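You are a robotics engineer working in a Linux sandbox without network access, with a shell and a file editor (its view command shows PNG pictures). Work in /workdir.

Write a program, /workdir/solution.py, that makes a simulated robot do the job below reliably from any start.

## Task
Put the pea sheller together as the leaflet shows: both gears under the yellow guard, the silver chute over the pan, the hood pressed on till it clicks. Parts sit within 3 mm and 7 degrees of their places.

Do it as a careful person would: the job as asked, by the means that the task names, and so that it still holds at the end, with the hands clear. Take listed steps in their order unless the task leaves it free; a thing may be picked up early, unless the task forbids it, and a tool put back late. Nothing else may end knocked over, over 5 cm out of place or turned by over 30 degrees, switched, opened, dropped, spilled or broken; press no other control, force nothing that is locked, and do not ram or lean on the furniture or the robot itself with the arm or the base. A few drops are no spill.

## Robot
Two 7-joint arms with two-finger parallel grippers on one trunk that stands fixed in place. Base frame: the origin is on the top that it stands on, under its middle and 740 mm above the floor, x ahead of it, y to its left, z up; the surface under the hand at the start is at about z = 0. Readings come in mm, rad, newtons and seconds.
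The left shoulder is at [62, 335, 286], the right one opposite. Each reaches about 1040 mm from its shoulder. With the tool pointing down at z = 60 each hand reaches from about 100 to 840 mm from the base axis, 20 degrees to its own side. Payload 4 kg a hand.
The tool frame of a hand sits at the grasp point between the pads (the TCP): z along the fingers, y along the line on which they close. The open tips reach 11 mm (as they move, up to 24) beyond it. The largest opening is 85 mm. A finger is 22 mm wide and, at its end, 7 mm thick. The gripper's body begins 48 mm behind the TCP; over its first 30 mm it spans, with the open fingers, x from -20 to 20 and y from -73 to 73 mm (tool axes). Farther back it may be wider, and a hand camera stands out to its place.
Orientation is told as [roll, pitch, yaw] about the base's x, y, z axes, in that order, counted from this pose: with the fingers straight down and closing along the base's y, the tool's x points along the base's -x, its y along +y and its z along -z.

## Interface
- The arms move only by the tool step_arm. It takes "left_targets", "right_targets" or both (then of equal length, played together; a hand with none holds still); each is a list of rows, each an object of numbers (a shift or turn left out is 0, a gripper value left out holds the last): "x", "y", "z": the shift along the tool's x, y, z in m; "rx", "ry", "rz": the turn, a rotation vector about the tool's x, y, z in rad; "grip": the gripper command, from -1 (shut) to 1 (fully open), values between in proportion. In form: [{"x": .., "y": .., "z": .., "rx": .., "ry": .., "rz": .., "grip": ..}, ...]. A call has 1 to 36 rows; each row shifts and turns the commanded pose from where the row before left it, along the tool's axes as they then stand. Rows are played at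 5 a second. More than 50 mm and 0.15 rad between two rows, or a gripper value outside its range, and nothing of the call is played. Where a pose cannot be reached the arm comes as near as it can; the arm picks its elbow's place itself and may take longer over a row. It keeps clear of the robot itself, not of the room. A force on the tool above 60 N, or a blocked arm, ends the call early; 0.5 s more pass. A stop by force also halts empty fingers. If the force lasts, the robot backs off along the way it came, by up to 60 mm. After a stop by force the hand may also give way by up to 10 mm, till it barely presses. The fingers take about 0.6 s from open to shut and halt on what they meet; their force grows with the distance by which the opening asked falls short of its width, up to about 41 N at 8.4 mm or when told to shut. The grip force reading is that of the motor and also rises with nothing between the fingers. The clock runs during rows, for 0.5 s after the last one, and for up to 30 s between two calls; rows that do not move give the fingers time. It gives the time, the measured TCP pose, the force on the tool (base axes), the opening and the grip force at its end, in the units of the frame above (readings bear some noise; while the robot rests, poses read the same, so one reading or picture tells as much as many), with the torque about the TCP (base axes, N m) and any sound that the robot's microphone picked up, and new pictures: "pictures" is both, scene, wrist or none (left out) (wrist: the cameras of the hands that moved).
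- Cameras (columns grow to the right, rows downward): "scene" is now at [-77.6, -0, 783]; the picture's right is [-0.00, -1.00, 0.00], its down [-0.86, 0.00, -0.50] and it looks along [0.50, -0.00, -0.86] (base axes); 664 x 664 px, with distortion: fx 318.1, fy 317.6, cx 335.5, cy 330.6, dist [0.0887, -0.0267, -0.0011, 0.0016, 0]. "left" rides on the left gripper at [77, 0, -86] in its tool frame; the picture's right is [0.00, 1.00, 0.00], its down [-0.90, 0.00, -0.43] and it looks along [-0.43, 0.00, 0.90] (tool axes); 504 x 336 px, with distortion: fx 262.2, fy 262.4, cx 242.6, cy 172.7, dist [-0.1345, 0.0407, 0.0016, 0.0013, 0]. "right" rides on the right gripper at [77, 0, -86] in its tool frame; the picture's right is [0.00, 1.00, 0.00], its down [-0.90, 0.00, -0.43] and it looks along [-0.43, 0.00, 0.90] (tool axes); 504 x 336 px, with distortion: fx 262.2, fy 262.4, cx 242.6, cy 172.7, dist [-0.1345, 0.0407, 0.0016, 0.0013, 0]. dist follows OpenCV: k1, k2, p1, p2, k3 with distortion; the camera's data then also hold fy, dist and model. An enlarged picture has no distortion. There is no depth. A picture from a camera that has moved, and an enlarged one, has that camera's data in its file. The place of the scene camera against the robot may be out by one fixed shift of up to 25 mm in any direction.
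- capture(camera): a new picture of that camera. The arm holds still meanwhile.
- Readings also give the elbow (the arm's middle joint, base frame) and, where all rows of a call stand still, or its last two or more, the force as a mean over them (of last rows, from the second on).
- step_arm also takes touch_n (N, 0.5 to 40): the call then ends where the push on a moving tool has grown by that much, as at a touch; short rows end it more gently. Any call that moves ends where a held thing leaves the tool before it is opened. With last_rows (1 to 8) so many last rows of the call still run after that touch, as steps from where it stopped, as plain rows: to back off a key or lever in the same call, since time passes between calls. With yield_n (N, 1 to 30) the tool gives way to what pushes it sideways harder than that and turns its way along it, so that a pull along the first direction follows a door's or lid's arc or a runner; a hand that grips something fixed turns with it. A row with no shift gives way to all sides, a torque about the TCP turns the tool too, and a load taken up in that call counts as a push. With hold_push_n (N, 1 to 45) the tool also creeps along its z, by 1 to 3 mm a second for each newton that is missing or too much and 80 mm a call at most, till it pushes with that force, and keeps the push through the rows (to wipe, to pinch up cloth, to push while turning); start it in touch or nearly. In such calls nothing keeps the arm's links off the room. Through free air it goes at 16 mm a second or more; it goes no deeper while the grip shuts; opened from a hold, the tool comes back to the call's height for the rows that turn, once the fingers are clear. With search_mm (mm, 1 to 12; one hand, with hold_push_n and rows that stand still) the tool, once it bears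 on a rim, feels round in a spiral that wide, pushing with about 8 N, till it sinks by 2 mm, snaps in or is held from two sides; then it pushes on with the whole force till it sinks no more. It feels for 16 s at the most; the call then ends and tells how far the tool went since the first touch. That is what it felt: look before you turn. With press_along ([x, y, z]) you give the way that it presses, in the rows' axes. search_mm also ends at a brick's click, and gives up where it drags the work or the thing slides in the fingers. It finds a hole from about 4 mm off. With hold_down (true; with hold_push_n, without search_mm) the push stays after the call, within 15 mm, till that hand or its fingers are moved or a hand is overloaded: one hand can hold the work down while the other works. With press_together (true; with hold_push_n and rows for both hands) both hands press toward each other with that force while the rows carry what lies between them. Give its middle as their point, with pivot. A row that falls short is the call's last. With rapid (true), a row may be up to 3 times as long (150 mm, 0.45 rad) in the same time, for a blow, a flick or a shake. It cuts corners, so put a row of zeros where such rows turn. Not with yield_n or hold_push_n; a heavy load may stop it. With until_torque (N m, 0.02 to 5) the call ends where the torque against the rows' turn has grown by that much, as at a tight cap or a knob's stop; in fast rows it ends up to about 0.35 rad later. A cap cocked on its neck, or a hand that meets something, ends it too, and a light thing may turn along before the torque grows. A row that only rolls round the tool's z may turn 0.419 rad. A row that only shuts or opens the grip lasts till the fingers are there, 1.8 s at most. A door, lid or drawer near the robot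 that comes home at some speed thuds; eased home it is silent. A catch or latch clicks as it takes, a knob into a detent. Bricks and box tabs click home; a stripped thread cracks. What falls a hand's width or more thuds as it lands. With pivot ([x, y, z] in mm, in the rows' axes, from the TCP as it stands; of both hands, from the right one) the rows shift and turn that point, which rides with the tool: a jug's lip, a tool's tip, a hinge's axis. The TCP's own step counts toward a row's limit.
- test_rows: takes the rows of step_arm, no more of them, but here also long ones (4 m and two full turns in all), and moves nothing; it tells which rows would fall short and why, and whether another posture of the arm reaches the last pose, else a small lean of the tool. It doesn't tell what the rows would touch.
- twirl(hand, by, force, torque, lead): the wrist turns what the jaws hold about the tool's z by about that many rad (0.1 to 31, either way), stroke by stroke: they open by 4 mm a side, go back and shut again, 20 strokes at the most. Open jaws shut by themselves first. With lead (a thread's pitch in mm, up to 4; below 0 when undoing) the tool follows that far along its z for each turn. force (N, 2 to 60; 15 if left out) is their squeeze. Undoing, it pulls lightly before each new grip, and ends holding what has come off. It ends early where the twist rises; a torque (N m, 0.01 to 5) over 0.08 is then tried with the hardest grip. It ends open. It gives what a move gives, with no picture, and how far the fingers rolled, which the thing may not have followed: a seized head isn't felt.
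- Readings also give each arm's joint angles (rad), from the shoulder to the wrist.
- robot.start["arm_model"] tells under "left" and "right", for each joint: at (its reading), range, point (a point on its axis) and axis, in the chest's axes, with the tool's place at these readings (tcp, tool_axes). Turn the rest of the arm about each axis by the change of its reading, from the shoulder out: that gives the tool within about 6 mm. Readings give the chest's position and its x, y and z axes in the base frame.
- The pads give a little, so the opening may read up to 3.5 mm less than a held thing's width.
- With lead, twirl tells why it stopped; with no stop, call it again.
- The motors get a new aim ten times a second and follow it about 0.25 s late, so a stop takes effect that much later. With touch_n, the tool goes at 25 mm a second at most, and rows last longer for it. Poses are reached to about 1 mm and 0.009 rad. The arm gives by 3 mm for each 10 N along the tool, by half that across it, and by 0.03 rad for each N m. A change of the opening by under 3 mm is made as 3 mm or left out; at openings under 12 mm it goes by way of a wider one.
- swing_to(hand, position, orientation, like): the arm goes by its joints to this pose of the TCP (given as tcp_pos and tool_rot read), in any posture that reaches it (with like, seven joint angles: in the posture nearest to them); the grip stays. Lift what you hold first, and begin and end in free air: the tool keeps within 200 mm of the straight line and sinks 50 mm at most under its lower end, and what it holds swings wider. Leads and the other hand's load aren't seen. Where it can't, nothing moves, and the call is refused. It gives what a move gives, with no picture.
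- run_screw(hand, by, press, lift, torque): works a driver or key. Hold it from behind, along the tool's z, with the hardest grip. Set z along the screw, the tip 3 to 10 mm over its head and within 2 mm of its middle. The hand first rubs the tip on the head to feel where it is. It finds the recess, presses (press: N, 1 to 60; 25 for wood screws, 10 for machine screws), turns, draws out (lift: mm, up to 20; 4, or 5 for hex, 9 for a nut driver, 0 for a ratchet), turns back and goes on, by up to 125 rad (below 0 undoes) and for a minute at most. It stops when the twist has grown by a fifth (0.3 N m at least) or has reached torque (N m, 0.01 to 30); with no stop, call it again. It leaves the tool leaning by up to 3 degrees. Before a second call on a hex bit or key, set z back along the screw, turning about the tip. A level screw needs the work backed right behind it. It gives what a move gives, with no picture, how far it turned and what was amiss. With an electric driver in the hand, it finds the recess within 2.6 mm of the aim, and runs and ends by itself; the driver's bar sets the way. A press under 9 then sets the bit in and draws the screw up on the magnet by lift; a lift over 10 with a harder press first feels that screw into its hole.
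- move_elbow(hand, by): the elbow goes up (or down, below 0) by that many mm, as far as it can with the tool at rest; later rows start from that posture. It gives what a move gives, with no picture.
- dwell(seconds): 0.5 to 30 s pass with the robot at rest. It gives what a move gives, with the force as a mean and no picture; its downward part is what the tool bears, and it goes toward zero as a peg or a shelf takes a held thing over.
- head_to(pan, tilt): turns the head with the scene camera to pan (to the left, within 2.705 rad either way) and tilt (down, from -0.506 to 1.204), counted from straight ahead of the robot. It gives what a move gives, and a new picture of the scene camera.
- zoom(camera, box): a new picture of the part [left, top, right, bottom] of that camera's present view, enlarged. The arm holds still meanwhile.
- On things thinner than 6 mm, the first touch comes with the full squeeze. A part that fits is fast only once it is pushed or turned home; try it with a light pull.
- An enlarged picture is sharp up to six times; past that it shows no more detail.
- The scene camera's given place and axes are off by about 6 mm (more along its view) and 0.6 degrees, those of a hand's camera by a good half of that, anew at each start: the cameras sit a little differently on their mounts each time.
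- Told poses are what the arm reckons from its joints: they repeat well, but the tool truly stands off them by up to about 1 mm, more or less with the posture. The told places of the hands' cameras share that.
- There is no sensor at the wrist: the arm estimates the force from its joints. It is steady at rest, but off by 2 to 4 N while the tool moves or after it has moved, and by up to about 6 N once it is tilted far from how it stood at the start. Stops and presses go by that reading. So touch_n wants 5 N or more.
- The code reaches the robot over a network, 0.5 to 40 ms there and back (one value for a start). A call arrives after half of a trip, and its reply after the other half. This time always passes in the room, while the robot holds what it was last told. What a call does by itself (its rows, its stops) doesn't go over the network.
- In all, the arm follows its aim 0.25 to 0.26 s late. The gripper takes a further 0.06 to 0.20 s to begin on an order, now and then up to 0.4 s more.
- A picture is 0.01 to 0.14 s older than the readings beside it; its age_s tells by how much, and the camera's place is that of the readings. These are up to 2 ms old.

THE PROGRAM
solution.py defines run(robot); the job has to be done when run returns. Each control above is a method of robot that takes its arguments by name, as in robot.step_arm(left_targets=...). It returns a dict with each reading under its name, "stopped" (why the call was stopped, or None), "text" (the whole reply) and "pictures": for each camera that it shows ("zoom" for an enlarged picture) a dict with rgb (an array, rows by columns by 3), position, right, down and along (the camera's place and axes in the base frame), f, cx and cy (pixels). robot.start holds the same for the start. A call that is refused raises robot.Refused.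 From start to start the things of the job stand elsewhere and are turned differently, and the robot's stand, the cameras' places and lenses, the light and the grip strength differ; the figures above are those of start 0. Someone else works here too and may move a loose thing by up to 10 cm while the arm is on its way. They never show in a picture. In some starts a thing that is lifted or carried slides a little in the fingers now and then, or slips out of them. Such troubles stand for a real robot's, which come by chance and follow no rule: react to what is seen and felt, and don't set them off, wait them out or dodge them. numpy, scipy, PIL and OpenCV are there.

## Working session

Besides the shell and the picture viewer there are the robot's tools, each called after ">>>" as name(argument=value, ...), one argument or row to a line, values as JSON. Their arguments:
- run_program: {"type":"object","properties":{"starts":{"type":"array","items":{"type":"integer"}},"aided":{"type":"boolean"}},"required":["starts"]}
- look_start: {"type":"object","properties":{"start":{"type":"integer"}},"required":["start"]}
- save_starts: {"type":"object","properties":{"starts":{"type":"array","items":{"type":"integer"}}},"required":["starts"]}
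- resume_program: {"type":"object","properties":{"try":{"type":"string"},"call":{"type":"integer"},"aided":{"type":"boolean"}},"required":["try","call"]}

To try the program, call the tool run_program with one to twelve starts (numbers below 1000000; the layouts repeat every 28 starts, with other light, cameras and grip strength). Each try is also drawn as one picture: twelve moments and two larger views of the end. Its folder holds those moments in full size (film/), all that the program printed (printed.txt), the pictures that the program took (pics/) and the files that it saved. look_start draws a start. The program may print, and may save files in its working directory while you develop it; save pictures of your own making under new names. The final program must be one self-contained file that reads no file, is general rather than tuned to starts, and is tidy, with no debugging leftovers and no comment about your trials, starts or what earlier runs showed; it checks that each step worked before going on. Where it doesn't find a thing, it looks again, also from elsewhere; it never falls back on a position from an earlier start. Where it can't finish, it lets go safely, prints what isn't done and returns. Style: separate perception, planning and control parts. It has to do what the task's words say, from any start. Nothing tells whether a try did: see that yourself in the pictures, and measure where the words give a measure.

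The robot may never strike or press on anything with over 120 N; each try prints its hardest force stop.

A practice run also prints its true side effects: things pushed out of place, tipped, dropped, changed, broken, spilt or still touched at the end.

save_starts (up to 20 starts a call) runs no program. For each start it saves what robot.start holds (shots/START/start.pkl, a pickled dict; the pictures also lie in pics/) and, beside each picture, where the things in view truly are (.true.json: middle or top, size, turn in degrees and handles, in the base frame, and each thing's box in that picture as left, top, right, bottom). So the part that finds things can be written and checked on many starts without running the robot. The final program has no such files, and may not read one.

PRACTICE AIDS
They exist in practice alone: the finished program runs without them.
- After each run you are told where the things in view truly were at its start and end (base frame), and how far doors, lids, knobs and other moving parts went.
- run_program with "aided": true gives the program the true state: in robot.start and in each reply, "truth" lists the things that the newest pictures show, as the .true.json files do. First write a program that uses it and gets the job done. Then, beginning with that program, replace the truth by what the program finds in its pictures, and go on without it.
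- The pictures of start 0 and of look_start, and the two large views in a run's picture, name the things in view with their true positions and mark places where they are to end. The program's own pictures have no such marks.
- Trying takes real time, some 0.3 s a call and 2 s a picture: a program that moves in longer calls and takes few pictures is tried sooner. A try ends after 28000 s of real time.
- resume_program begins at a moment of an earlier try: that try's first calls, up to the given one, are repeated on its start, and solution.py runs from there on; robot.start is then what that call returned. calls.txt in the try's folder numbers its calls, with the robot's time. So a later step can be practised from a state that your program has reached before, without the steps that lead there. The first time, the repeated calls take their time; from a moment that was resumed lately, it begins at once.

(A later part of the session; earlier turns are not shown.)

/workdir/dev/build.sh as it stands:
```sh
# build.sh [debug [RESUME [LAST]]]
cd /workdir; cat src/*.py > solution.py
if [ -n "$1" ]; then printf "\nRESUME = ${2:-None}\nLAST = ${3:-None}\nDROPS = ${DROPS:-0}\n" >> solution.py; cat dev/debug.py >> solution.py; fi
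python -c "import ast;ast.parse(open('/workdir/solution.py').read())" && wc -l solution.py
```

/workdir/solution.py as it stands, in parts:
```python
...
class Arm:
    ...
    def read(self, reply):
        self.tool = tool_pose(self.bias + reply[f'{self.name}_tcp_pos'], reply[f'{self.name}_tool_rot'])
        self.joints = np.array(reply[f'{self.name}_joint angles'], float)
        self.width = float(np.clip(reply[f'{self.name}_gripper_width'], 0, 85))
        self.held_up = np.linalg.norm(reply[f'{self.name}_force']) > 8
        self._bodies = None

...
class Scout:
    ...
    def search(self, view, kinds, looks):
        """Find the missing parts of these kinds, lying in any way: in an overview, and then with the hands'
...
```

```bash
cd /workdir; df -h . | tail -1; sh dev/build.sh; wc -l solution.py; awk 'length>120' solution.py | wc -l; python -c "import ast;ast.parse(open('solution.py').read())"; diff -r src /tmp/src_036 && echo same
```

```text
/dev/vda        252G   34G   48G  42% /
2937 solution.py
2937 solution.py
0
same
```

```bash
cd /workdir; cat src/00_head.py; cat src/60_job.py
```

```text
"""Put the pea sheller together as its leaflet shows.

The file has six parts: geometry, the kit's drawings, perception, planning, control, and the job that joins them.
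Lengths are in mm, angles in rad, and poses are 4 x 4 matrices.
"""
import contextlib
import functools
import itertools
from dataclasses import dataclass, replace

import cv2
import numpy as np
from numpy.lib.stride_tricks import sliding_window_view
from scipy.optimize import least_squares
from scipy.spatial import ConvexHull
from scipy.spatial.transform import Rotation



# =============================================================================================
# The job
# =============================================================================================

class Stuck(Exception):
    """The job can't go on."""


class Mover:
    """Takes the hands from place to place, and notices when that fails."""

    def __init__(self, rig, planner):
        self.rig, self.planner = rig, planner
        self.fall = None        # where a part was last lost from the fingers

    def check_load(self, arm):
        if arm.load and arm.width < arm.load.width - 4.2:
            name, arm.load, self.fall = arm.load.kind.name, None, arm.tool[:3, 3]
            raise Setback(f'the {name} slipped out of the fingers')

    def follow(self, arm, path, stride=47):
        arrived = self.rig.travel(arm, path, stride)
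        if self.rig.blocked:
            self.planner.leeway = -12
        self.check_load(arm)
        if not arrived:
            raise Setback(f'the {arm.name} hand fell short of where it was sent')

    def try_going(self, arm, goals):
        """Go to the first of these poses to which there is a way; that pose, or None."""
        for goal in goals:
            path = self.planner.route(arm, goal)
            if path:
                self.follow(arm, path)
                return goal
        return None

    def go(self, arm, *goals):
        """Go to one of these poses, if need be by way of home; that pose."""
        goal = self.try_going(arm, goals)
        if goal is None and not arm.at_home:
            self.park(arm)
            goal = self.try_going(arm, goals)
        if goal is None:
            raise Setback(f'the {arm.name} hand has no clear way')
        return goal

    def park(self, arm):
        if arm.at_home:
            return
        path = self.planner.way_home(arm)
        if not path:
            raise Setback(f'the {arm.name} hand has no clear way home')
        self.follow(arm, path)
        self.rig.swing(arm, arm.home, arm.ready)
        self.check_load(arm)
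        if not arm.at_home and self.try_going(arm, [arm.home]) is None:
            raise Setback(f'the {arm.name} arm could not swing home')

    def clear_way_for(self, arm):
        for other in self.rig.arms:
            if other is not arm:
                self.park(other)

    def set_out(self, arm, path, opening):
        """Follow a path with the jaws at an opening. Where they have no room to move, the hand rises first."""
        self.clear_way_for(arm)
        if any(self.planner.hand_clearance(arm.tool, width, self.planner.bench.bodies()) < 3
               for width in np.linspace(arm.width, opening, 4)):
            self.follow(arm, path[:1])
        self.rig.open_to(arm, opening)
        self.follow(arm, path)


class Scout:
    """Finds out where things are, and keeps the bench's record of them true."""

    def __init__(self, mover, cameras, bench):
        self.mover, self.planner, self.arms = mover, mover.planner, mover.rig.arms
        self.cameras, self.bench = cameras, bench
        self.calibrated = []
        self.mirages = []       # the kind and the place of each sighting that a closer look disproved
        self.lots = np.random.default_rng(0)

    def in_reach(self, points):
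        reach = np.min([np.linalg.norm(points[:, :2] - arm.chain.shoulder[:2], axis=1) for arm in self.arms], axis=0)
        return (reach < 1080) & (points[:, 0] > -80)

    def overview(self):
        for arm in self.arms:
            self.mover.park(arm)
        return self.cameras.overview()

    def first_views(self):
        """The table as the head sees it, and then as each hand does from high above."""
        yield self.overview()
        for arm in self.arms:
            self.mover.clear_way_for(arm)
            ahead = np.array([450, .3 * arm.chain.shoulder[1], 0])
            if self.mover.try_going(arm, self.planner.lookouts(arm, ahead, 520, [(1.6, 0), (.4, 0)])) is not None:
                yield self.cameras.all_round(arm)

    def find_frame(self):
        for view in self.first_views():
            self.find_leaflet(view)
            for frame in discover(view, {FRAME: 1}, lambda kind, points: self.in_reach(points)):
                self.bench.frame = Body(FRAME.shape, planar(*frame.pose[:2, 3], yaw_of(frame.pose)))
                self.bench.ground += footprint(self.bench.frame)
                return True
        raise Setback('the frame is not in sight')

    def find_leaflet(self, view):
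        at = discover_leaflet(view, self.in_reach)
        if at is not None:
            self.bench.loose = [thing for thing in self.bench.loose if thing.kind is not LEAFLET]
            self.bench.loose.append(Thing(LEAFLET.shape, planar(*at[:2, 3], yaw_of(at)), 8, LEAFLET))

    def circle(self, arm, body, height, distance):
        """Take a hand round a body, halting at up to four sides; each time, the point at which its camera aims."""
        self.mover.clear_way_for(arm)
        for bearing, tilt in ((.5, 0), (1.6, .3), (2.7, -.2), (3.8, .1)):
            bearings = itertools.product((bearing, bearing - .35, bearing + .35), (tilt, tilt - .3, tilt + .3))
            middle = np.r_[body.pose[:2, 3], height]
            if self.mover.try_going(arm, self.planner.lookouts(arm, middle, distance, bearings)) is not None:
                yield middle

    def calibrate(self, arm):
        """Look at the frame from all sides, to learn where it is and how the hand's camera sits on its mount."""
        frame, views = self.bench.frame, []
        for middle in self.circle(arm, frame, 72, 290):
            views.append(self.cameras.close_up(arm, [middle], 135, but=frame))
            if not self.calibrated and len(views) == 1:
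                seen = locate_near(views[0], FRAME, frame.pose, 50)
                if seen.score < SURE:
                    views.clear()
                    continue
                correction = planar(*seen.pose[:2, 3], yaw_of(seen.pose)) @ inverse(frame.pose)
                for body in self.bench.bodies():
                    body.pose = correction @ body.pose
        spread = (2, 2, .3, .002, .002, .003) if self.calibrated else (6, 6, .3, .002, .002, .03)
        at, error, score = calibrate(views, frame.pose, spread) if len(views) > 1 else (None, None, 0)
        if score < SURE:
            raise Setback(f"the {arm.name} hand's camera could not be checked against the frame")
        self.cameras.errors[arm.name] = self.cameras.errors[arm.name] @ error
        if not self.calibrated:
            frame.pose = at
        arm.correct((frame.pose - at)[:3, 3])
        self.calibrated.append(arm)
        return True

    def correct_overview(self, view):
        """Correct the scene camera's pose by where it shows the frame."""
        frame = self.bench.frame.pose
        view.hiders += self.bench.seated
        seen = locate_near(view, FRAME, frame, 50)
        if seen.score > SURE - .15:
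            error = inverse(view.camera) @ frame @ inverse(seen.pose) @ view.camera
            self.cameras.errors['scene'] = self.cameras.errors['scene'] @ error
            view.camera = view.camera @ error
        view.hiders.append(Body(FRAME.shape, frame, 2))

    def take_stock(self, view):
        """Check the known things against a view, and look in it for those that are missing."""
        fixed, things, claims = view.hiders, list(self.bench.loose), []
        for thing in things:
            view.hiders = fixed + [other for other in things if other is not thing]
            level = thing.kind is not LEAFLET and not thing.astray
            seen = level and refine(view, thing.shape, thing.pose, lying_spread(thing.kind), 3)
            if seen and seen.shown > .6:
                self.bench.loose.remove(thing)
                if seen.score > SURE - .08:
                    claims.append((thing.kind, replace(seen, pose=thing.pose, score=seen.score + .08)))
        view.hiders = fixed + [Body(thing.shape, thing.pose, max(4, thing.blur)) for thing in self.bench.loose]
        for kinds in ((REST,), PARTS):
            self.look_for(view, kinds, claims=[claim for claim in claims if claim[0] in kinds])

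    def look_for(self, view, kinds, **options):
        """Enter in the record the missing things of these kinds that a view shows on the table."""
        def allowed(kind, points):
            fooled = sum(np.linalg.norm(points[:, :2] - spot[:2], axis=1) < 25
                         for other, spot in self.mirages if other is kind)
            return (fooled < 2) & self.in_reach(points) & ~self.bench.on_board(points)
        for thing in discover(view, {kind: self.bench.missing(kind) for kind in kinds}, allowed, **options):
            self.bench.add(thing.kind, thing.pose)

    def survey(self):
        view = self.overview()
        self.correct_overview(view)
        self.find_leaflet(view)
        self.take_stock(view)
        return view

    def search(self, view, kinds, looks):
        """Find the missing parts of these kinds, lying in any way: in an overview, and then with the hands'
        cameras, first at hidden places and where one fell."""
        grid = np.stack(np.meshgrid(np.arange(0, 1060, 30.), np.arange(-600, 500, 30.), 20.), axis=-1).reshape(-1, 3)
        grid = grid[self.in_reach(grid) & (self.bench.within_table(grid) > -110)]
        grid = grid[[min(body.clearance(point[None]) for body in view.hiders) > 0 for point in grid]]
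        need = np.where(view.shows(grid), .1, 1)
        if self.mover.fall is not None:
            need *= .05 + np.exp(-np.sum((grid - self.mover.fall)[:, :2] ** 2, axis=1) / 220 ** 2)
        for looks_left in range(looks, -1, -1):
            self.look_for(view, kinds, anyhow=True)
            if not any(self.bench.missing(kind) for kind in kinds):
                return
            if looks_left:
                arm, seen = self.go_looking(grid, need)
                need[seen] *= .15
                view = self.cameras.all_round(arm)
                view.hiders += [self.bench.frame, *self.bench.seated]
                self.take_stock(view)
        self.mirages.clear()

    def go_looking(self, grid, need):
        """Take a hand to where it sees the most of the points that need a look; the arm, and those points."""
        options, bodies = [], self.bench.bodies() + [Body(HEAD_POST, np.eye(4))] + [arm.foot for arm in self.arms]
        for arm, target in itertools.product(self.arms, thinned(grid[need > .5 * need.max()], 12)):
            for tool in self.planner.lookouts(arm, target, 330, [(.4, 0), (1.6, 0), (3.1, 0), (3.1, .6)]):
                local = apply(inverse(tool @ arm.mount), grid)
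                seen = np.all(np.abs(local[:, :2]) < local[:, 2:] * (.75, .45), axis=1) & (local[:, 2] < 520)
                if self.planner.strain(arm, tool) < np.inf and seen.any():
                    seen[seen] = in_sight(grid[seen], apply(tool, arm.mount[:3, 3]), bodies)
                    options.append((need[seen].sum(), arm, tool, seen))
        for _, arm, tool, seen in sorted(options, key=lambda option: -option[0]):
            self.mover.clear_way_for(arm)
            if self.mover.try_going(arm, [tool]) is not None:
                return arm, seen
        raise Setback('there is nowhere left to look from')

    def look_closely(self, arm, thing):
        """Find a thing exactly, from a hand that stands before it."""
        kind = thing.kind
        view = self.cameras.close_up(arm, apply(thing.pose, kind.shape.verts), 24, but=thing)
        if thing.astray:
            seen = locate(view, kind.shape, [thing.pose], 5, (2, 2, 1, .02, .02, .02))
        else:
            seen = locate_afresh(view, kind, thing.pose)
        if seen.score < SURE - .15 * thing.astray:
            self.doubt(arm, thing)
            raise Setback(f'the {kind.name} is not where it was seen')
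        thing.pose = right_way_round(view, kind, seen).pose

    def check_grip(self, arm, also=()):
        """See how the part sits in the fingers; the view in which that was seen, with some other points."""
        load = arm.load
        view = self.cameras.close_up(arm, np.vstack([apply(arm.held().pose, load.kind.shape.verts), *also]), 14)
        seen = locate_held(view, load.kind, arm.tool, load.grip)
        if seen.score < SURE - .1:
            raise Setback(f'the {load.kind.name} is not seen in the fingers')
        load.grip = inverse(arm.tool) @ seen.pose
        view.hiders.append(arm.held())
        return view

    def check_aim(self, arm, step):
        """See the held part and its seat in one picture, and correct the arm's reckoning by it."""
        frame = self.bench.frame
        seat = apply(frame.pose, step.seat)
        view = self.check_grip(arm, [seat + 45 * way for way in (X, -X, Y, -Y)])
        view.hiders.remove(frame)
        seen = refine(view, FRAME.shape, frame.pose, (1.5, 1.5, .4, .002, .002, .003), 2.6)
        if seen.shown > .1 and seen.score > SURE * ramp(seen.shown, .05, .3):
            arm.correct(seat - apply(seen.pose, step.seat))

    def face(self, arm, points, but=None):
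        """Take a hand to where its camera sees the most of these points."""
        bodies, bearings = self.bench.bodies(but), itertools.product(np.arange(8) * np.pi / 4, (0, .35, -.35))
        tools = self.planner.lookouts(arm, points.mean(0), 230, bearings)
        self.mover.clear_way_for(arm)
        self.mover.go(arm, *sorted(tools, key=lambda at: -in_sight(points, apply(at, arm.mount[:3, 3]), bodies).sum()))

    def inspect(self, thing):
        """Find a thing and its neighbours exactly, with whichever hand gets a view of them."""
        for arm in sorted(self.arms, key=lambda arm: abs(np.linalg.norm(thing.centre - arm.chain.shoulder) - 600)):
            try:
                self.face(arm, apply(thing.pose, thinned(thing.shape.points, 150)), but=thing)
            except Setback:
                continue
            self.look_closely(arm, thing)
            view = self.cameras.close_up(arm, [thing.centre], ELBOW_ROOM)
            for other in self.bench.loose:
                near = 0 < np.linalg.norm(other.centre - thing.centre) < ELBOW_ROOM
                if near and other.kind is not LEAFLET and not other.astray:
                    view.hiders.remove(other)
                    seen = locate_near(view, other.kind, other.pose, 10)
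                    other.pose = seen.pose if seen.score > CLEAR else other.pose
< truncated lines 305-351 >
...     if seen.score > SURE + .05:
            filled = [step for step in steps if self.bench.holds(step, seen.pose)]
            if filled:
                self.bench.fill(filled[0])
            else:
                self.bench.add(net.kind, seen.pose, astray=not net.kind.lies_flat(seen.pose))

    def recheck(self, net, step):
        """Take a part off the record of seated ones if the views plainly show it elsewhere, or its seat empty."""
        home = net.fitted(step.kind.shape, self.bench.seat(step))
        if home.shown < .25 or (home.score > SURE and self.bench.holds(step, home.pose)):
            return
        seen = net.haul([home.pose])
        if seen.score > SURE + .1 and not self.bench.holds(step, seen.pose):
            self.bench.unseat(step, seen.pose)
        elif seen.score < SURE - .1:
            self.bench.seated.remove(self.bench.sitter(step))

    def track_down(self, kind):
        """Find a missing part about the frame or, failing that, anywhere on the table."""
        self.hunt(self.lots.choice(self.arms), self.bench.frame, [kind])
        if self.bench.missing(kind):
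            self.search(self.survey(), [kind], 10)


class Job:
    """Handles the parts, step by step."""

    def __init__(self, robot):
        self.rig = Rig(robot)
        self.arms = self.rig.arms
        self.bench = Bench(self.arms)
        self.planner = Planner(self.arms, self.bench, self.rig.reaches)
        self.mover = Mover(self.rig, self.planner)
        self.scout = Scout(self.mover, Cameras(self.rig, self.bench), self.bench)
        self.checked_fall = None

    def busy_arm(self):
        """The arm that is away from home, if one is."""
        return min(self.arms, key=lambda arm: arm.at_home)

    def approach(self, plan, things):
        """Bring a hand before one of these things and find it exactly; how 'plan' goes on from there, if at all."""
        for _ in range(4):
            transfer = plan(things)
            if transfer is None:
                return None
            arm, things = transfer.arm, [transfer.thing]
            self.mover.set_out(arm, transfer.path, transfer.opening)
            self.scout.look_closely(arm, transfer.thing)
            transfer = plan(things)
            if transfer and transfer.arm is arm and len(transfer.path) == 1:
                return transfer
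        return None

    def pick(self, transfer):
        arm, thing, grasp = transfer.arm, transfer.thing, transfer.grasp
        tool, width = thing.pose @ grasp.closing, grasp.pinch.width
        self.rig.open_to(arm, transfer.opening)
        self.mover.follow(arm, [backed(tool, LOOK_BACK - 15)], 30)
        if not self.rig.feel(arm, tool, 5, 8):
            self.give_up(transfer, f'the fingers touched something at the {thing.kind.name}')
        self.rig.set_jaws(arm, max(width - thing.kind.squeeze, .3))
        if not width - 4 < arm.width < width + 2.5:
            self.give_up(transfer, f'the fingers did not close on the {thing.kind.name}')
        self.bench.take(thing)
        arm.load = Load(thing.kind, inverse(grasp.held), width)
        self.mover.follow(arm, [shifted(arm.tool, shift) for shift in transfer.lift], 10)

    def give_up(self, transfer, reason):
        """Draw back from a grasp that has failed."""
        arm, thing = transfer.arm, transfer.thing
        self.rig.open_to(arm, transfer.opening)
        self.rig.travel(arm, [backed(thing.pose @ transfer.grasp.closing, LOOK_BACK)], 15)
        self.scout.doubt(arm, thing)
        raise Setback(reason)

    def release(self, arm, spare, *retreat):
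        """Open by that much, and go through these poses."""
        self.rig.set_jaws(arm, arm.load.width + spare)
        arm.load = None
        self.rig.travel(arm, list(retreat), 20)

    def lay_down(self, arm, spot):
        kind = arm.load.kind
        self.bench.taken.append(Thing(kind.shape, spot.rest, kind=kind))
        self.mover.go(arm, shifted(spot.release @ inverse(arm.load.grip), 25 * Z))
        with contextlib.suppress(Setback):
            self.scout.check_grip(arm)
        tool = spot.release @ inverse(arm.load.grip)
        if angle_between(tool, arm.tool) < .5 and height_of(tool, arm.load.width) > -5:
            self.mover.follow(arm, [shifted(tool, 15 * Z)], 20)
        lowest = min(apply(arm.held().pose, kind.shape.verts)[:, 2].min() + 1, height_of(arm.tool, arm.load.width) - 1)
        self.rig.feel(arm, shifted(arm.tool, -Z * lowest), 3, 7)
        self.mover.check_load(arm)
        self.release(arm, 20, backed(arm.tool, 30), shifted(backed(arm.tool, 30), 35 * Z))
        self.bench.add(kind, spot.rest)

    def put_back(self, arm):
        """Lay down what the hand holds, wherever there is room."""
        spot = self.planner.way_down(arm)
        if not spot:
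            self.mover.park(arm)
            spot = self.planner.way_down(arm)
        if not spot:
            raise Setback(f'there is no room to lay the {arm.load.kind.name} down')
        self.lay_down(arm, spot)

    def line_up(self, arm, step):
        """Hold the part right over its seat; the tool's pose when the part is seated."""
        hover = Z * (step.mouth + HOVER - step.seat[2])
        for _ in range(5):
            self.scout.check_aim(arm, step)
            held = inverse(arm.load.grip)
            target = min(self.planner.seat_poses(step), key=lambda at: angle_between(at @ held, arm.tool))
            if step.kind in (CRANK, PLAIN):
                roll = rotvec_of((target @ held)[:3, :3] @ arm.tool[:3, :3].T) @ target[:3, 0]
                target = target @ pose(rotation=turn(-X * roll))
            tool = target @ held
            if not self.planner.can_seat(arm, step, target, held, arm.load.width, 0):
                raise Setback(f'the {step.kind.name} sits badly in the fingers')
            if gap_between(shifted(tool, hover), arm.tool) < 5 and angle_between(tool, arm.tool) < .07:
                return tool
            self.mover.go(arm, shifted(tool, hover))
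        raise Setback(f"the {step.kind.name} won't keep still in the fingers")

    def lower(self, arm, step, tool):
        """Lower the part by feel; whether it got down to its seat. One that only grazed a chamfer goes on at the
        second try."""
        def short():
            self.mover.check_load(arm)
            return arm.tool[2, 3] - tool[2, 3] - step.drop > 2.5
        bottom = shifted(tool, Z * (step.drop or -1))
        if not self.rig.feel(arm, bottom, 3.5, 11) and short():
            self.rig.feel(arm, bottom, 3.5, 11)
        for _ in range(2):
            if short() and not step.drop:
                self.rig.probe(arm)
        return not short()

    def insert(self, arm, step, target):
        depth = step.mouth - step.seat[2]
        self.mover.go(arm, shifted(target @ inverse(arm.load.grip), Z * (depth + HOVER)))
        for offset in ((0, 0), (0, 0), (1.2, 0), (-1.2, 0)):
            tool = shifted(self.line_up(arm, step), self.bench.frame.pose[:3, :2] @ offset)
            self.mover.follow(arm, [shifted(tool, Z * (depth + 4))], 8)
            if self.lower(arm, step, tool):
                return self.release(arm, 8, shifted(arm.tool, 15 * Z), shifted(arm.tool, max(depth + 35, 60) * Z))
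            self.mover.follow(arm, [shifted(arm.tool, Z * (depth + HOVER - (arm.tool - tool)[2, 3]))], 10)
        raise Setback(f"the {step.kind.name} doesn't go down into its seat")

    def seat(self, step, transfer):
        self.rig.heard = ''
        self.insert(transfer.arm, step, transfer.target)
        if not self.scout.check_seat(transfer.arm, step):
            raise Setback(f'the {step.kind.name} is caught above its seat')

    def clear_round(self, thing):
        """Take a neighbour out of the way of a thing; whether there was one to take."""
        neighbours = [other for other in self.bench.loose if other is not thing and other.kind in PARTS
                      and np.linalg.norm(other.centre - thing.centre) < ELBOW_ROOM + other.shape.radius / 2]
        transfer = self.approach(functools.partial(self.planner.clearing, thing), neighbours)
        if transfer:
            self.pick(transfer)
            self.lay_down(transfer.arm, transfer.laying)
        return bool(transfer)

    def drag(self, thing):
        """Bear on a thing with the shut fingertips and draw it into the open; whether there was a way to try."""
        move = self.planner.dragging(thing)
        if not move:
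            return False
        arm = move.arm
        self.mover.set_out(arm, move.path, 0)
        self.mover.follow(arm, [move.tool], 10)
        if not self.rig.feel(arm, shifted(move.tool, -Z * (FINGER_GAP + 8)), 2, 7):
            self.rig.play(arm, [shifted(arm.tool, -2.5 * Z)])
            self.rig.feel(arm, shifted(arm.aim, move.stroke), 5, 18)
            thing.pose = shifted(thing.pose, (arm.tool - move.tool)[:3, 3] * (1, 1, 0))
        self.mover.follow(arm, [shifted(arm.tool, Z * (move.tool - arm.tool)[2, 3]), move.path[-1]], 10)
        self.scout.inspect(thing)
        return True

    def tip_out(self, thing):
        """If a thing lies in the pan: take the pan, tip it out over the table and put it back."""
        if not self.bench.in_pan(thing):
            return False
        step = STEPS[0]
        self.bench.take(thing)
        self.bench.unseat(step, self.bench.seat(step))
        transfer = self.approach(self.planner.slanted, self.bench.known(PAN))
        if not transfer:
            raise Setback('there is no way to take the pan out')
        arm = transfer.arm
        self.pick(transfer)
        path, course = self.planner.pouring(arm) or (None, None)
        if path:
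            self.mover.follow(arm, path + course[1:])
            self.rig.call('dwell', seconds=1)
            self.mover.fall = self.checked_fall = arm.tool[:3, 3]
            self.mover.follow(arm, course[-2::-1])
        self.seat(step, transfer)
        return True

    def free(self, thing):
        """Do something about a thing that no grasp fits."""
        remedies = (self.tip_out, self.drag, self.clear_round) if thing.astray else (self.clear_round, self.drag)
        if not any(remedy(thing) for remedy in remedies):
            self.scout.doubt(self.busy_arm(), thing)
            raise Setback(f'there is no way to take the {thing.kind.name}')

    def place(self, step):
        """Take a part to its seat, or make it easier to take; whether it is then seated."""
        if self.bench.missing(step.kind):
            self.scout.track_down(step.kind)
        if self.bench.sitter(step):
            return True
        known, plan = self.bench.known(step.kind), functools.partial(self.planner.transfer, step)
        if not known:
            raise Setback(f'no {step.kind.name} is to be found')
        things = [thing for thing in known if self.bench.on_board(thing.centre)] or known
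        transfer = self.approach(plan, things)
        if not transfer:
            self.scout.inspect(things[0])
            transfer = self.approach(plan, things)
        if not transfer:
            self.free(things[0])
            return False
        self.pick(transfer)
        if transfer.laying:
            self.lay_down(transfer.arm, transfer.laying)
            return False
        self.seat(step, transfer)
        return True

    def press_home(self, step):
        """Press on the hood's handle with shut fingertips, harder and harder, until it clicks."""
        arm, frame = self.busy_arm(), self.bench.frame.pose
        top = apply(frame, step.seat + Z * (HOOD.shape.hi[2] + tip_reach(0)))
        tools = [pose(top + 25 * Z, frame[:3, :3] @ turn(Z * k * np.pi / 2) @ TOOL_DOWN) for k in range(4)]
        self.rig.set_jaws(arm, 0)
        above = self.mover.go(arm, *sorted(tools, key=lambda tool: abs(spin_between(arm.tool, tool))))
        self.rig.feel(arm, shifted(above, -28 * Z), 3, 6)
        if abs(arm.tool[2, 3] - top[2]) < 4:
            for newtons in (15, 25, 35, 45):
                if not self.rig.heard_click():
                    self.rig.press(arm, newtons)
            if not self.rig.heard_click():
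                self.rig.play(arm, between(arm.aim, shifted(arm.aim, -4.5 * Z), 1))
        self.rig.travel(arm, [shifted(arm.tool, 85 * Z)], 15)
        self.rig.set_jaws(arm, 50)
        if not self.rig.heard_click():
            self.bench.unseat(step, self.bench.seat(step))
            raise Setback('the hood did not click')

    def attempt(self, step):
        """Make one move toward doing a step, or an earlier one that has come undone; whether all these are done."""
        undone = [other for other in STEPS[:STEPS.index(step) + 1] if not self.bench.sitter(other)]
        if undone and not (self.place(undone[0]) and len(undone) == 1):
            return False
        if step.kind is HOOD and not self.rig.heard_click():
            self.press_home(step)
        return True

    def recover(self):
        for arm in self.arms:
            if arm.load:
                self.put_back(arm)
        fall, frame = self.mover.fall, self.bench.frame
        if fall is not self.checked_fall and np.linalg.norm((fall - frame.pose[:3, 3])[:2]) < 220:
            self.checked_fall = fall
            self.scout.hunt(self.busy_arm(), frame, self.bench.lost())
        if self.scout.calibrated:
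            self.scout.survey()

    def persist(self, tries, action, *arguments):
        """Repeat an action until it says that it is done, recovering from setbacks."""
        trouble = None
        for _ in range(tries):
            try:
                if trouble:
                    self.recover()
                trouble = None
                if action(*arguments):
                    return
            except Setback as setback:
                print(f'Setback: {setback}.')
                trouble = setback
        raise Stuck(trouble or 'it takes too many moves')

    def prepare(self):
        self.persist(2, self.scout.find_frame)
        for arm in self.arms:
            self.persist(3, self.scout.calibrate, arm)
        with contextlib.suppress(Setback):
            self.scout.search(self.scout.survey(), PARTS, 4)

    def fit(self, step):
        self.persist(12, self.attempt, step)

    def wind_up(self):
        """Lay down whatever is still held, and take the hands away."""
        for arm in sorted(self.arms, key=lambda arm: arm.at_home):
            for _ in range(3):
                with contextlib.suppress(Setback):
                    if arm.load:
                        self.put_back(arm)
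                    self.mover.park(arm)


def run(robot):
    job = Job(robot)
    try:
        job.prepare()
        for step in STEPS:
            job.fit(step)
        print('The pea sheller is put together, and its hood has clicked.')
    except Stuck as trouble:
        undone = [step.kind.name for step in STEPS if not job.bench.sitter(step)]
        print(f'Stopped, as {trouble}. Not in place:', ', '.join(undone))
    job.wind_up()
```

```bash
cd /workdir; python - <<'E'
import ast,re,collections
s=open('solution.py').read()
t=ast.parse(s)
names=collections.Counter(re.findall(r'[A-Za-z_][A-Za-z_0-9]*',s))
for n in ast.walk(t):
    if isinstance(n,(ast.FunctionDef,ast.ClassDef)):
        if names[n.name]<2 and not n.name.startswith('__'): print('unused def',n.name,n.lineno)
for n in t.body:
    if isinstance(n,ast.Assign):
        for tg in n.targets:
            for x in ast.walk(tg):
                if isinstance(x,ast.Name) and names[x.id]<2: print('unused const',x.id,n.lineno)
for i,l in enumerate(s.splitlines(),1):
    if re.search(r'\b(trial|start \d|run \d|debug|TODO|earlier run|truth|open\()',l): print(i,l)
E
python -m pyflakes solution.py 2>&1 | head; grep -n "print(" solution.py
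```

```text
unused def run 2927
767         def misses(trial):
768             return np.concatenate([np.sum((view.pixels(apply(placing(trial, view), points)) - targets) * across, axis=1)
python3.13: No module named pyflakes
1360:def footprint(body):
1393:                                  for corner in footprint(thing)]
1414:        self.ground += footprint(thing)
2393:                self.bench.ground += footprint(self.bench.frame)
2903:                print(f'Setback: {setback}.')
2933:        print('The pea sheller is put together, and its hood has clicked.')
2936:        print(f'Stopped, as {trouble}. Not in place:', ', '.join(undone))
```

>>> run_program(
  starts=[272,273,274,275],
)

```text
start 272: the program ran to its end; ended at 557 s after 360 calls; force stops 0; side effects: none; picture: runs/038_start272/film.png
truly, at the start (base frame, mm): pea pan middle [457.0, -77.0, 17.0], turned -113.0 degrees; bronze bearing middle [27.0, 206.0, 7.0], turned 60.0 degrees; bronze bearing middle [254.0, 109.0, 7.0], turned 123.0 degrees; nylon bearing middle [106.0, -209.0, 13.0], turned -35.0 degrees; nylon bearing middle [135.0, 164.0, 13.0], turned -47.0 degrees; pressure block middle [276.0, 334.0, 10.0], turned 101.0 degrees; pressure block middle [109.0, 35.0, 10.0], turned -83.0 degrees; crank roller middle [178.0, -404.0, 11.0], turned -94.0 degrees; plain roller middle [71.0, -118.0, 13.0], turned 38.0 degrees; feed chute middle [299.0, 218.0, 23.0], turned -22.0 degrees; hull chute middle [453.0, 60.0, 18.0], turned -129.0 degrees; gear guard middle [489.0, 196.0, 38.0], turned -39.0 degrees; roller hood middle [386.0, -349.0, 16.0], turned 125.0 degrees; leaflet middle [568.0, -384.0, 133.0], turned -87.0 degrees; roller rest middle [290.0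, -340.0, 14.0], turned -90.0 degrees
truly, at the end (base frame, mm): pea pan middle [203.0, -91.0, 35.0], turned -90.0 degrees; bronze bearing middle [270.0, -136.0, 93.0], turned 90.0 degrees; nylon bearing middle [270.0, -136.0, 113.0], turned -90.0 degrees; nylon bearing middle [270.0, -44.0, 113.0], turned -90.0 degrees; pressure block middle [270.0, -136.0, 137.0], turned 90.0 degrees; crank roller middle [270.0, -107.0, 74.0], turned -90.0 degrees; plain roller middle [270.0, -82.0, 126.0], turned -90.0 degrees; feed chute middle [215.0, -90.0, 107.0], turned -90.0 degrees; hull chute middle [325.0, -90.0, 102.0], turned -90.0 degrees; gear guard middle [270.0, -19.0, 110.0], turned -90.0 degrees; roller hood middle [270.0, -90.0, 154.0], turned 90.0 degrees
The pea sheller is put together, and its hood has clicked.

start 273: the program ran to its end; ended at 543 s after 313 calls; force stops 0; side effects: none; picture: runs/038_start273/film.png
truly, at the start (base frame, mm): pea pan middle [794.0, 137.0, 17.0], turned 92.0 degrees; bronze bearing middle [315.0, -99.0, 7.0], turned -116.0 degrees; bronze bearing middle [554.0, -262.0, 7.0], turned 69.0 degrees; nylon bearing middle [495.0, -239.0, 13.0], turned -46.0 degrees; nylon bearing middle [453.0, 82.0, 13.0], turned 177.0 degrees; pressure block middle [436.0, 187.0, 10.0], turned 166.0 degrees; pressure block middle [77.0, -53.0, 10.0], turned 158.0 degrees; crank roller middle [765.0, -188.0, 11.0], turned 8.0 degrees; plain roller middle [579.0, 76.0, 13.0], turned 151.0 degrees; feed chute middle [171.0, -171.0, 23.0], turned 125.0 degrees; hull chute middle [338.0, -202.0, 18.0], turned 167.0 degrees; gear guard middle [291.0, 15.0, 38.0], turned 78.0 degrees; roller hood middle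 [973.0, 58.0, 16.0], turned -56.0 degrees
truly, at the end (base frame, mm): pea pan middle [491.0, -98.0, 35.0], turned 0.0 degrees; bronze bearing middle [444.0, -30.0, 93.0], turned -180.0 degrees; bronze bearing middle [536.0, -30.0, 93.0], turned 0.0 degrees; nylon bearing middle [444.0, -30.0, 113.0], turned 0.0 degrees; nylon bearing middle [536.0, -30.0, 113.0], turned 180.0 degrees; pressure block middle [444.0, -30.0, 137.0], turned 179.0 degrees; crank roller middle [508.0, -30.0, 74.0], turned 0.0 degrees; plain roller middle [481.0, -31.0, 126.0], turned 0.0 degrees; feed chute middle [490.0, -85.0, 107.0], turned 0.0 degrees; hull chute middle [490.0, 25.0, 102.0], turned 0.0 degrees; gear guard middle [419.0, -29.0, 110.0], turned 0.0 degrees; roller hood middle [490.0, -30.0, 154.0], turned 0.0 degrees
The pea sheller is put together, and its hood has clicked.

start 274: the program ran to its end; ended at 481 s after 306 calls; force stops 0; side effects: none; picture: runs/038_start274/film.png
truly, at the start (base frame, mm): pea pan middle [429.0, -244.0, 17.0], turned 15.0 degrees; bronze bearing middle [310.0, 48.0, 7.0], turned 53.0 degrees; bronze bearing middle [296.0, 246.0, 7.0], turned 150.0 degrees; nylon bearing middle [310.0, -23.0, 13.0], turned 154.0 degrees; nylon bearing middle [254.0, 80.0, 13.0], turned -31.0 degrees; pressure block middle [453.0, 128.0, 10.0], turned -171.0 degrees; pressure block middle [368.0, 158.0, 10.0], turned -13.0 degrees; crank roller middle [758.0, -133.0, 11.0], turned -1.0 degrees; plain roller middle [605.0, -221.0, 13.0], turned 82.0 degrees; feed chute middle [188.0, -87.0, 23.0], turned 26.0 degrees; hull chute middle [249.0, -274.0, 18.0], turned -152.0 degrees; gear guard middle [92.0, -55.0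, 38.0], turned 175.0 degrees; roller hood middle [867.0, 94.0, 16.0], turned -152.0 degrees
truly, at the end (base frame, mm): pea pan middle [490.0, -98.0, 35.0], turned 0.0 degrees; bronze bearing middle [444.0, -30.0, 93.0], turned 0.0 degrees; bronze bearing middle [536.0, -30.0, 93.0], turned -180.0 degrees; nylon bearing middle [536.0, -30.0, 113.0], turned 180.0 degrees; pressure block middle [536.0, -30.0, 137.0], turned -180.0 degrees; pressure block middle [444.0, -30.0, 137.0], turned 0.0 degrees; crank roller middle [508.0, -30.0, 74.0], turned 0.0 degrees; plain roller middle [482.0, -30.0, 126.0], turned 0.0 degrees; feed chute middle [490.0, -85.0, 107.0], turned 0.0 degrees; hull chute middle [491.0, 25.0, 102.0], turned 0.0 degrees; gear guard middle [418.0, -30.0, 110.0], turned 0.0 degrees; roller hood middle [490.0, -30.0, 154.0], turned 180.0 degrees
The pea sheller is put together, and its hood has clicked.

start 275: the program ran to its end; ended at 562 s after 350 calls; force stops 0; side effects: none; picture: runs/038_start275/film.png
truly, at the start (base frame, mm): pea pan middle [629.0, -206.0, 17.0], turned -86.0 degrees; bronze bearing middle [276.0, -50.0, 7.0], turned -144.0 degrees; bronze bearing middle [260.0, 80.0, 7.0], turned -143.0 degrees; nylon bearing middle [174.0, -91.0, 13.0], turned 78.0 degrees; nylon bearing middle [445.0, 216.0, 13.0], turned 151.0 degrees; pressure block middle [411.0, -216.0, 10.0], turned 139.0 degrees; pressure block middle [368.0, 195.0, 10.0], turned 47.0 degrees; crank roller middle [840.0, -151.0, 11.0], turned -3.0 degrees; plain roller middle [498.0, 138.0, 13.0], turned -161.0 degrees; feed chute middle [314.0, -251.0, 23.0], turned -148.0 degrees; hull chute middle [119.0, 10.0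, 18.0], turned -72.0 degrees; gear guard middle [129.0, -247.0, 38.0], turned -87.0 degrees; roller hood middle [847.0, 87.0, 16.0], turned -165.0 degrees
truly, at the end (base frame, mm): pea pan middle [490.0, -98.0, 35.0], turned 0.0 degrees; bronze bearing middle [444.0, -30.0, 93.0], turned 180.0 degrees; bronze bearing middle [536.0, -30.0, 93.0], turned -180.0 degrees; nylon bearing middle [444.0, -30.0, 113.0], turned -180.0 degrees; pressure block middle [444.0, -30.0, 137.0], turned -179.0 degrees; pressure block middle [536.0, -30.0, 137.0], turned 0.0 degrees; crank roller middle [507.0, -30.0, 74.0], turned 0.0 degrees; plain roller middle [481.0, -31.0, 126.0], turned 0.0 degrees; feed chute middle [491.0, -85.0, 107.0], turned 0.0 degrees; hull chute middle [490.0, 25.0, 102.0], turned 0.0 degrees; gear guard middle [418.0, -30.0, 110.0], turned 0.0 degrees; roller hood middle [490.0, -30.0, 154.0], turned -180.0 degrees
Setback: the fingers did not close on the pea pan.
Setback: the crank roller slipped out of the fingers.
Setback: the right hand fell short of where it was sent.
The pea sheller is put together, and its hood has clicked.
```

View /workdir/runs/038_start275/film.png

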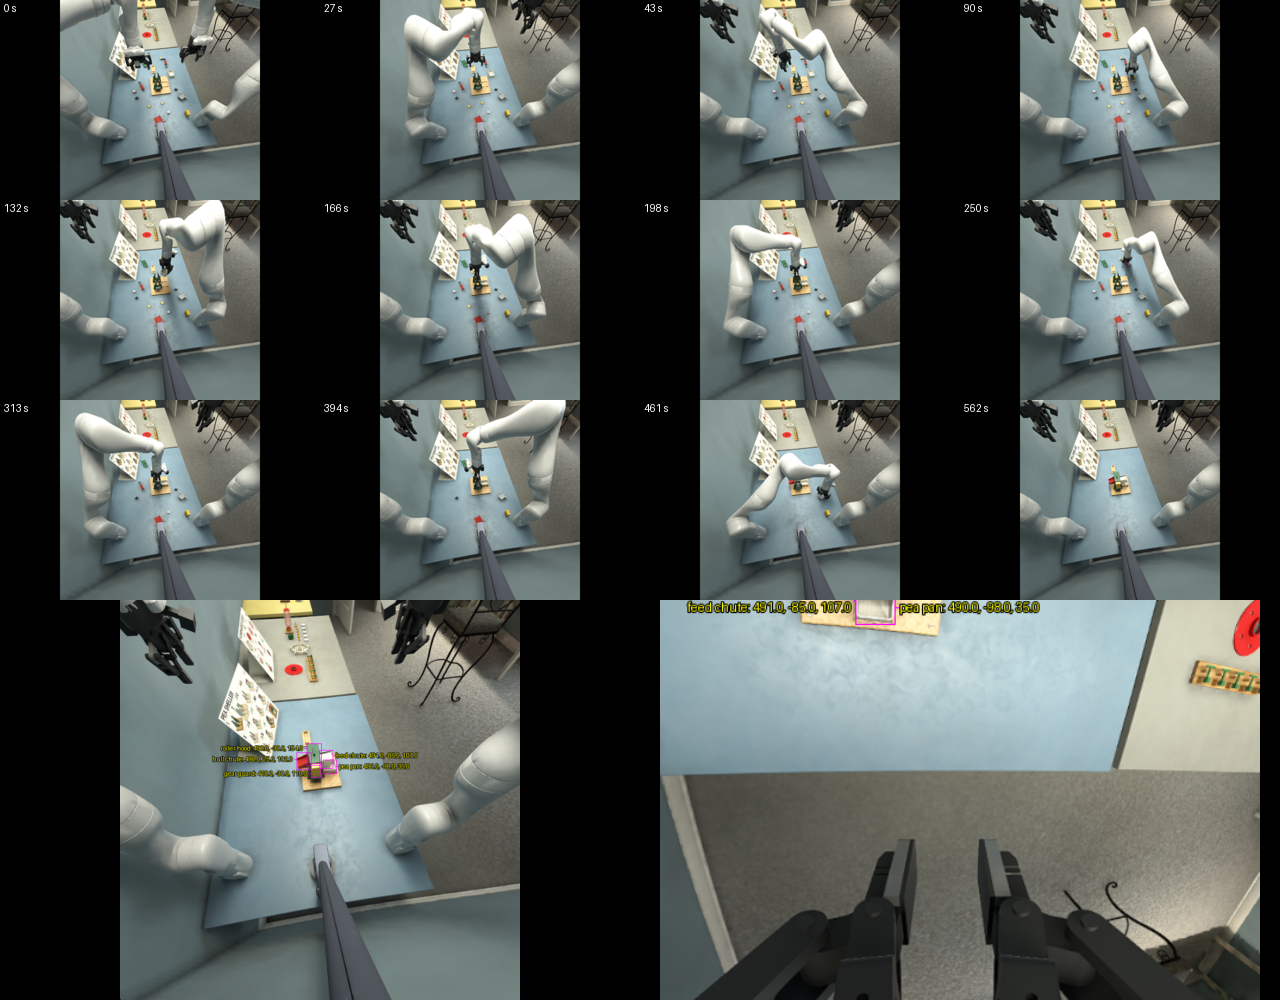

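```bash
cd /workdir; ls runs/038_start275; sed -n 1,140p runs/038_start275/calls.txt | cut -c1-200
```

```text
calls.txt
film
film.png
pics
printed.txt
solution.py
1 0.1 s test_rows
2 2.4 s step_arm
3 4.1 s swing_to
4 4.1 s test_rows
5 6.8 s step_arm
6 10.5 s swing_to
7 10.5 s zoom
8 10.5 s zoom
9 10.6 s zoom
10 10.6 s zoom
11 14.0 s test_rows
12 17.9 s step_arm
13 17.9 s zoom
14 18.1 s test_rows
15 21.1 s step_arm
16 21.1 s zoom
17 21.5 s test_rows
18 24.0 s step_arm
19 24.0 s zoom
20 24.0 s test_rows
21 26.5 s step_arm
22 26.5 s zoom
23 27.9 s test_rows
24 32.0 s step_arm
25 34.2 s swing_to
26 34.2 s test_rows
27 37.5 s step_arm
28 37.6 s zoom
29 37.6 s test_rows
30 40.5 s step_arm
31 40.5 s zoom
32 40.5 s test_rows
33 43.3 s step_arm
34 43.3 s zoom
35 43.3 s test_rows
36 46.2 s step_arm
37 46.2 s zoom
38 47.4 s test_rows
39 51.5 s step_arm
40 53.8 s swing_to
41 53.8 s zoom
42 53.8 s zoom
43 53.9 s zoom
44 53.9 s zoom
45 75.8 s test_rows
46 76.8 s step_arm
47 84.5 s step_arm
48 85.2 s step_arm
49 85.2 s zoom
50 85.5 s test_rows
51 86.5 s step_arm
52 90.2 s step_arm
53 91.3 s step_arm
54 92.4 s step_arm
55 94.5 s step_arm
56 94.6 s test_rows
57 102.4 s step_arm
58 104.5 s step_arm
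59 106.2 s swing_to
60 106.3 s zoom
61 106.3 s zoom
62 106.3 s zoom
63 106.3 s zoom
64 113.8 s test_rows
65 117.1 s step_arm
66 117.1 s zoom
67 117.6 s test_rows
68 118.5 s step_arm
69 122.0 s step_arm
70 123.1 s step_arm
71 124.4 s step_arm
72 124.5 s test_rows
73 132.4 s step_arm
74 134.9 s step_arm
75 134.9 s zoom
76 137.5 s step_arm
77 138.8 s step_arm
78 139.7 s step_arm
79 141.2 s step_arm
80 141.2 s zoom
81 142.1 s test_rows
82 143.2 s step_arm
83 146.1 s step_arm
84 146.1 s zoom
85 146.4 s test_rows
86 147.3 s step_arm
87 150.8 s step_arm
88 151.9 s step_arm
89 153.2 s step_arm
90 153.3 s test_rows
91 156.4 s step_arm
92 156.4 s zoom
93 158.3 s step_arm
94 162.6 s step_arm
95 163.9 s step_arm
96 165.8 s step_arm
97 165.8 s zoom
98 166.3 s test_rows
99 166.4 s test_rows
100 173.3 s step_arm
101 176.0 s swing_to
102 177.3 s step_arm
103 181.0 s step_arm
104 181.1 s zoom
105 181.3 s test_rows
106 182.3 s step_arm
107 185.8 s step_arm
108 186.9 s step_arm
109 188.2 s step_arm
110 188.2 s test_rows
111 191.8 s step_arm
112 191.8 s zoom
113 193.7 s step_arm
114 198.0 s step_arm
115 198.9 s step_arm
116 200.8 s step_arm
117 200.8 s zoom
118 204.2 s test_rows
119 204.2 s test_rows
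120 206.8 s step_arm
121 208.7 s swing_to
122 209.6 s step_arm
123 213.3 s step_arm
124 213.3 s zoom
125 215.1 s test_rows
126 216.0 s step_arm
127 219.5 s step_arm
128 220.6 s step_arm
129 222.2 s step_arm
130 222.3 s test_rows
131 223.2 s step_arm
132 223.2 s test_rows
133 227.1 s step_arm
134 228.8 s swing_to
135 228.8 s zoom
136 228.8 s zoom
137 228.8 s zoom
138 228.8 s zoom
139 236.3 s test_rows
140 237.4 s step_arm
```

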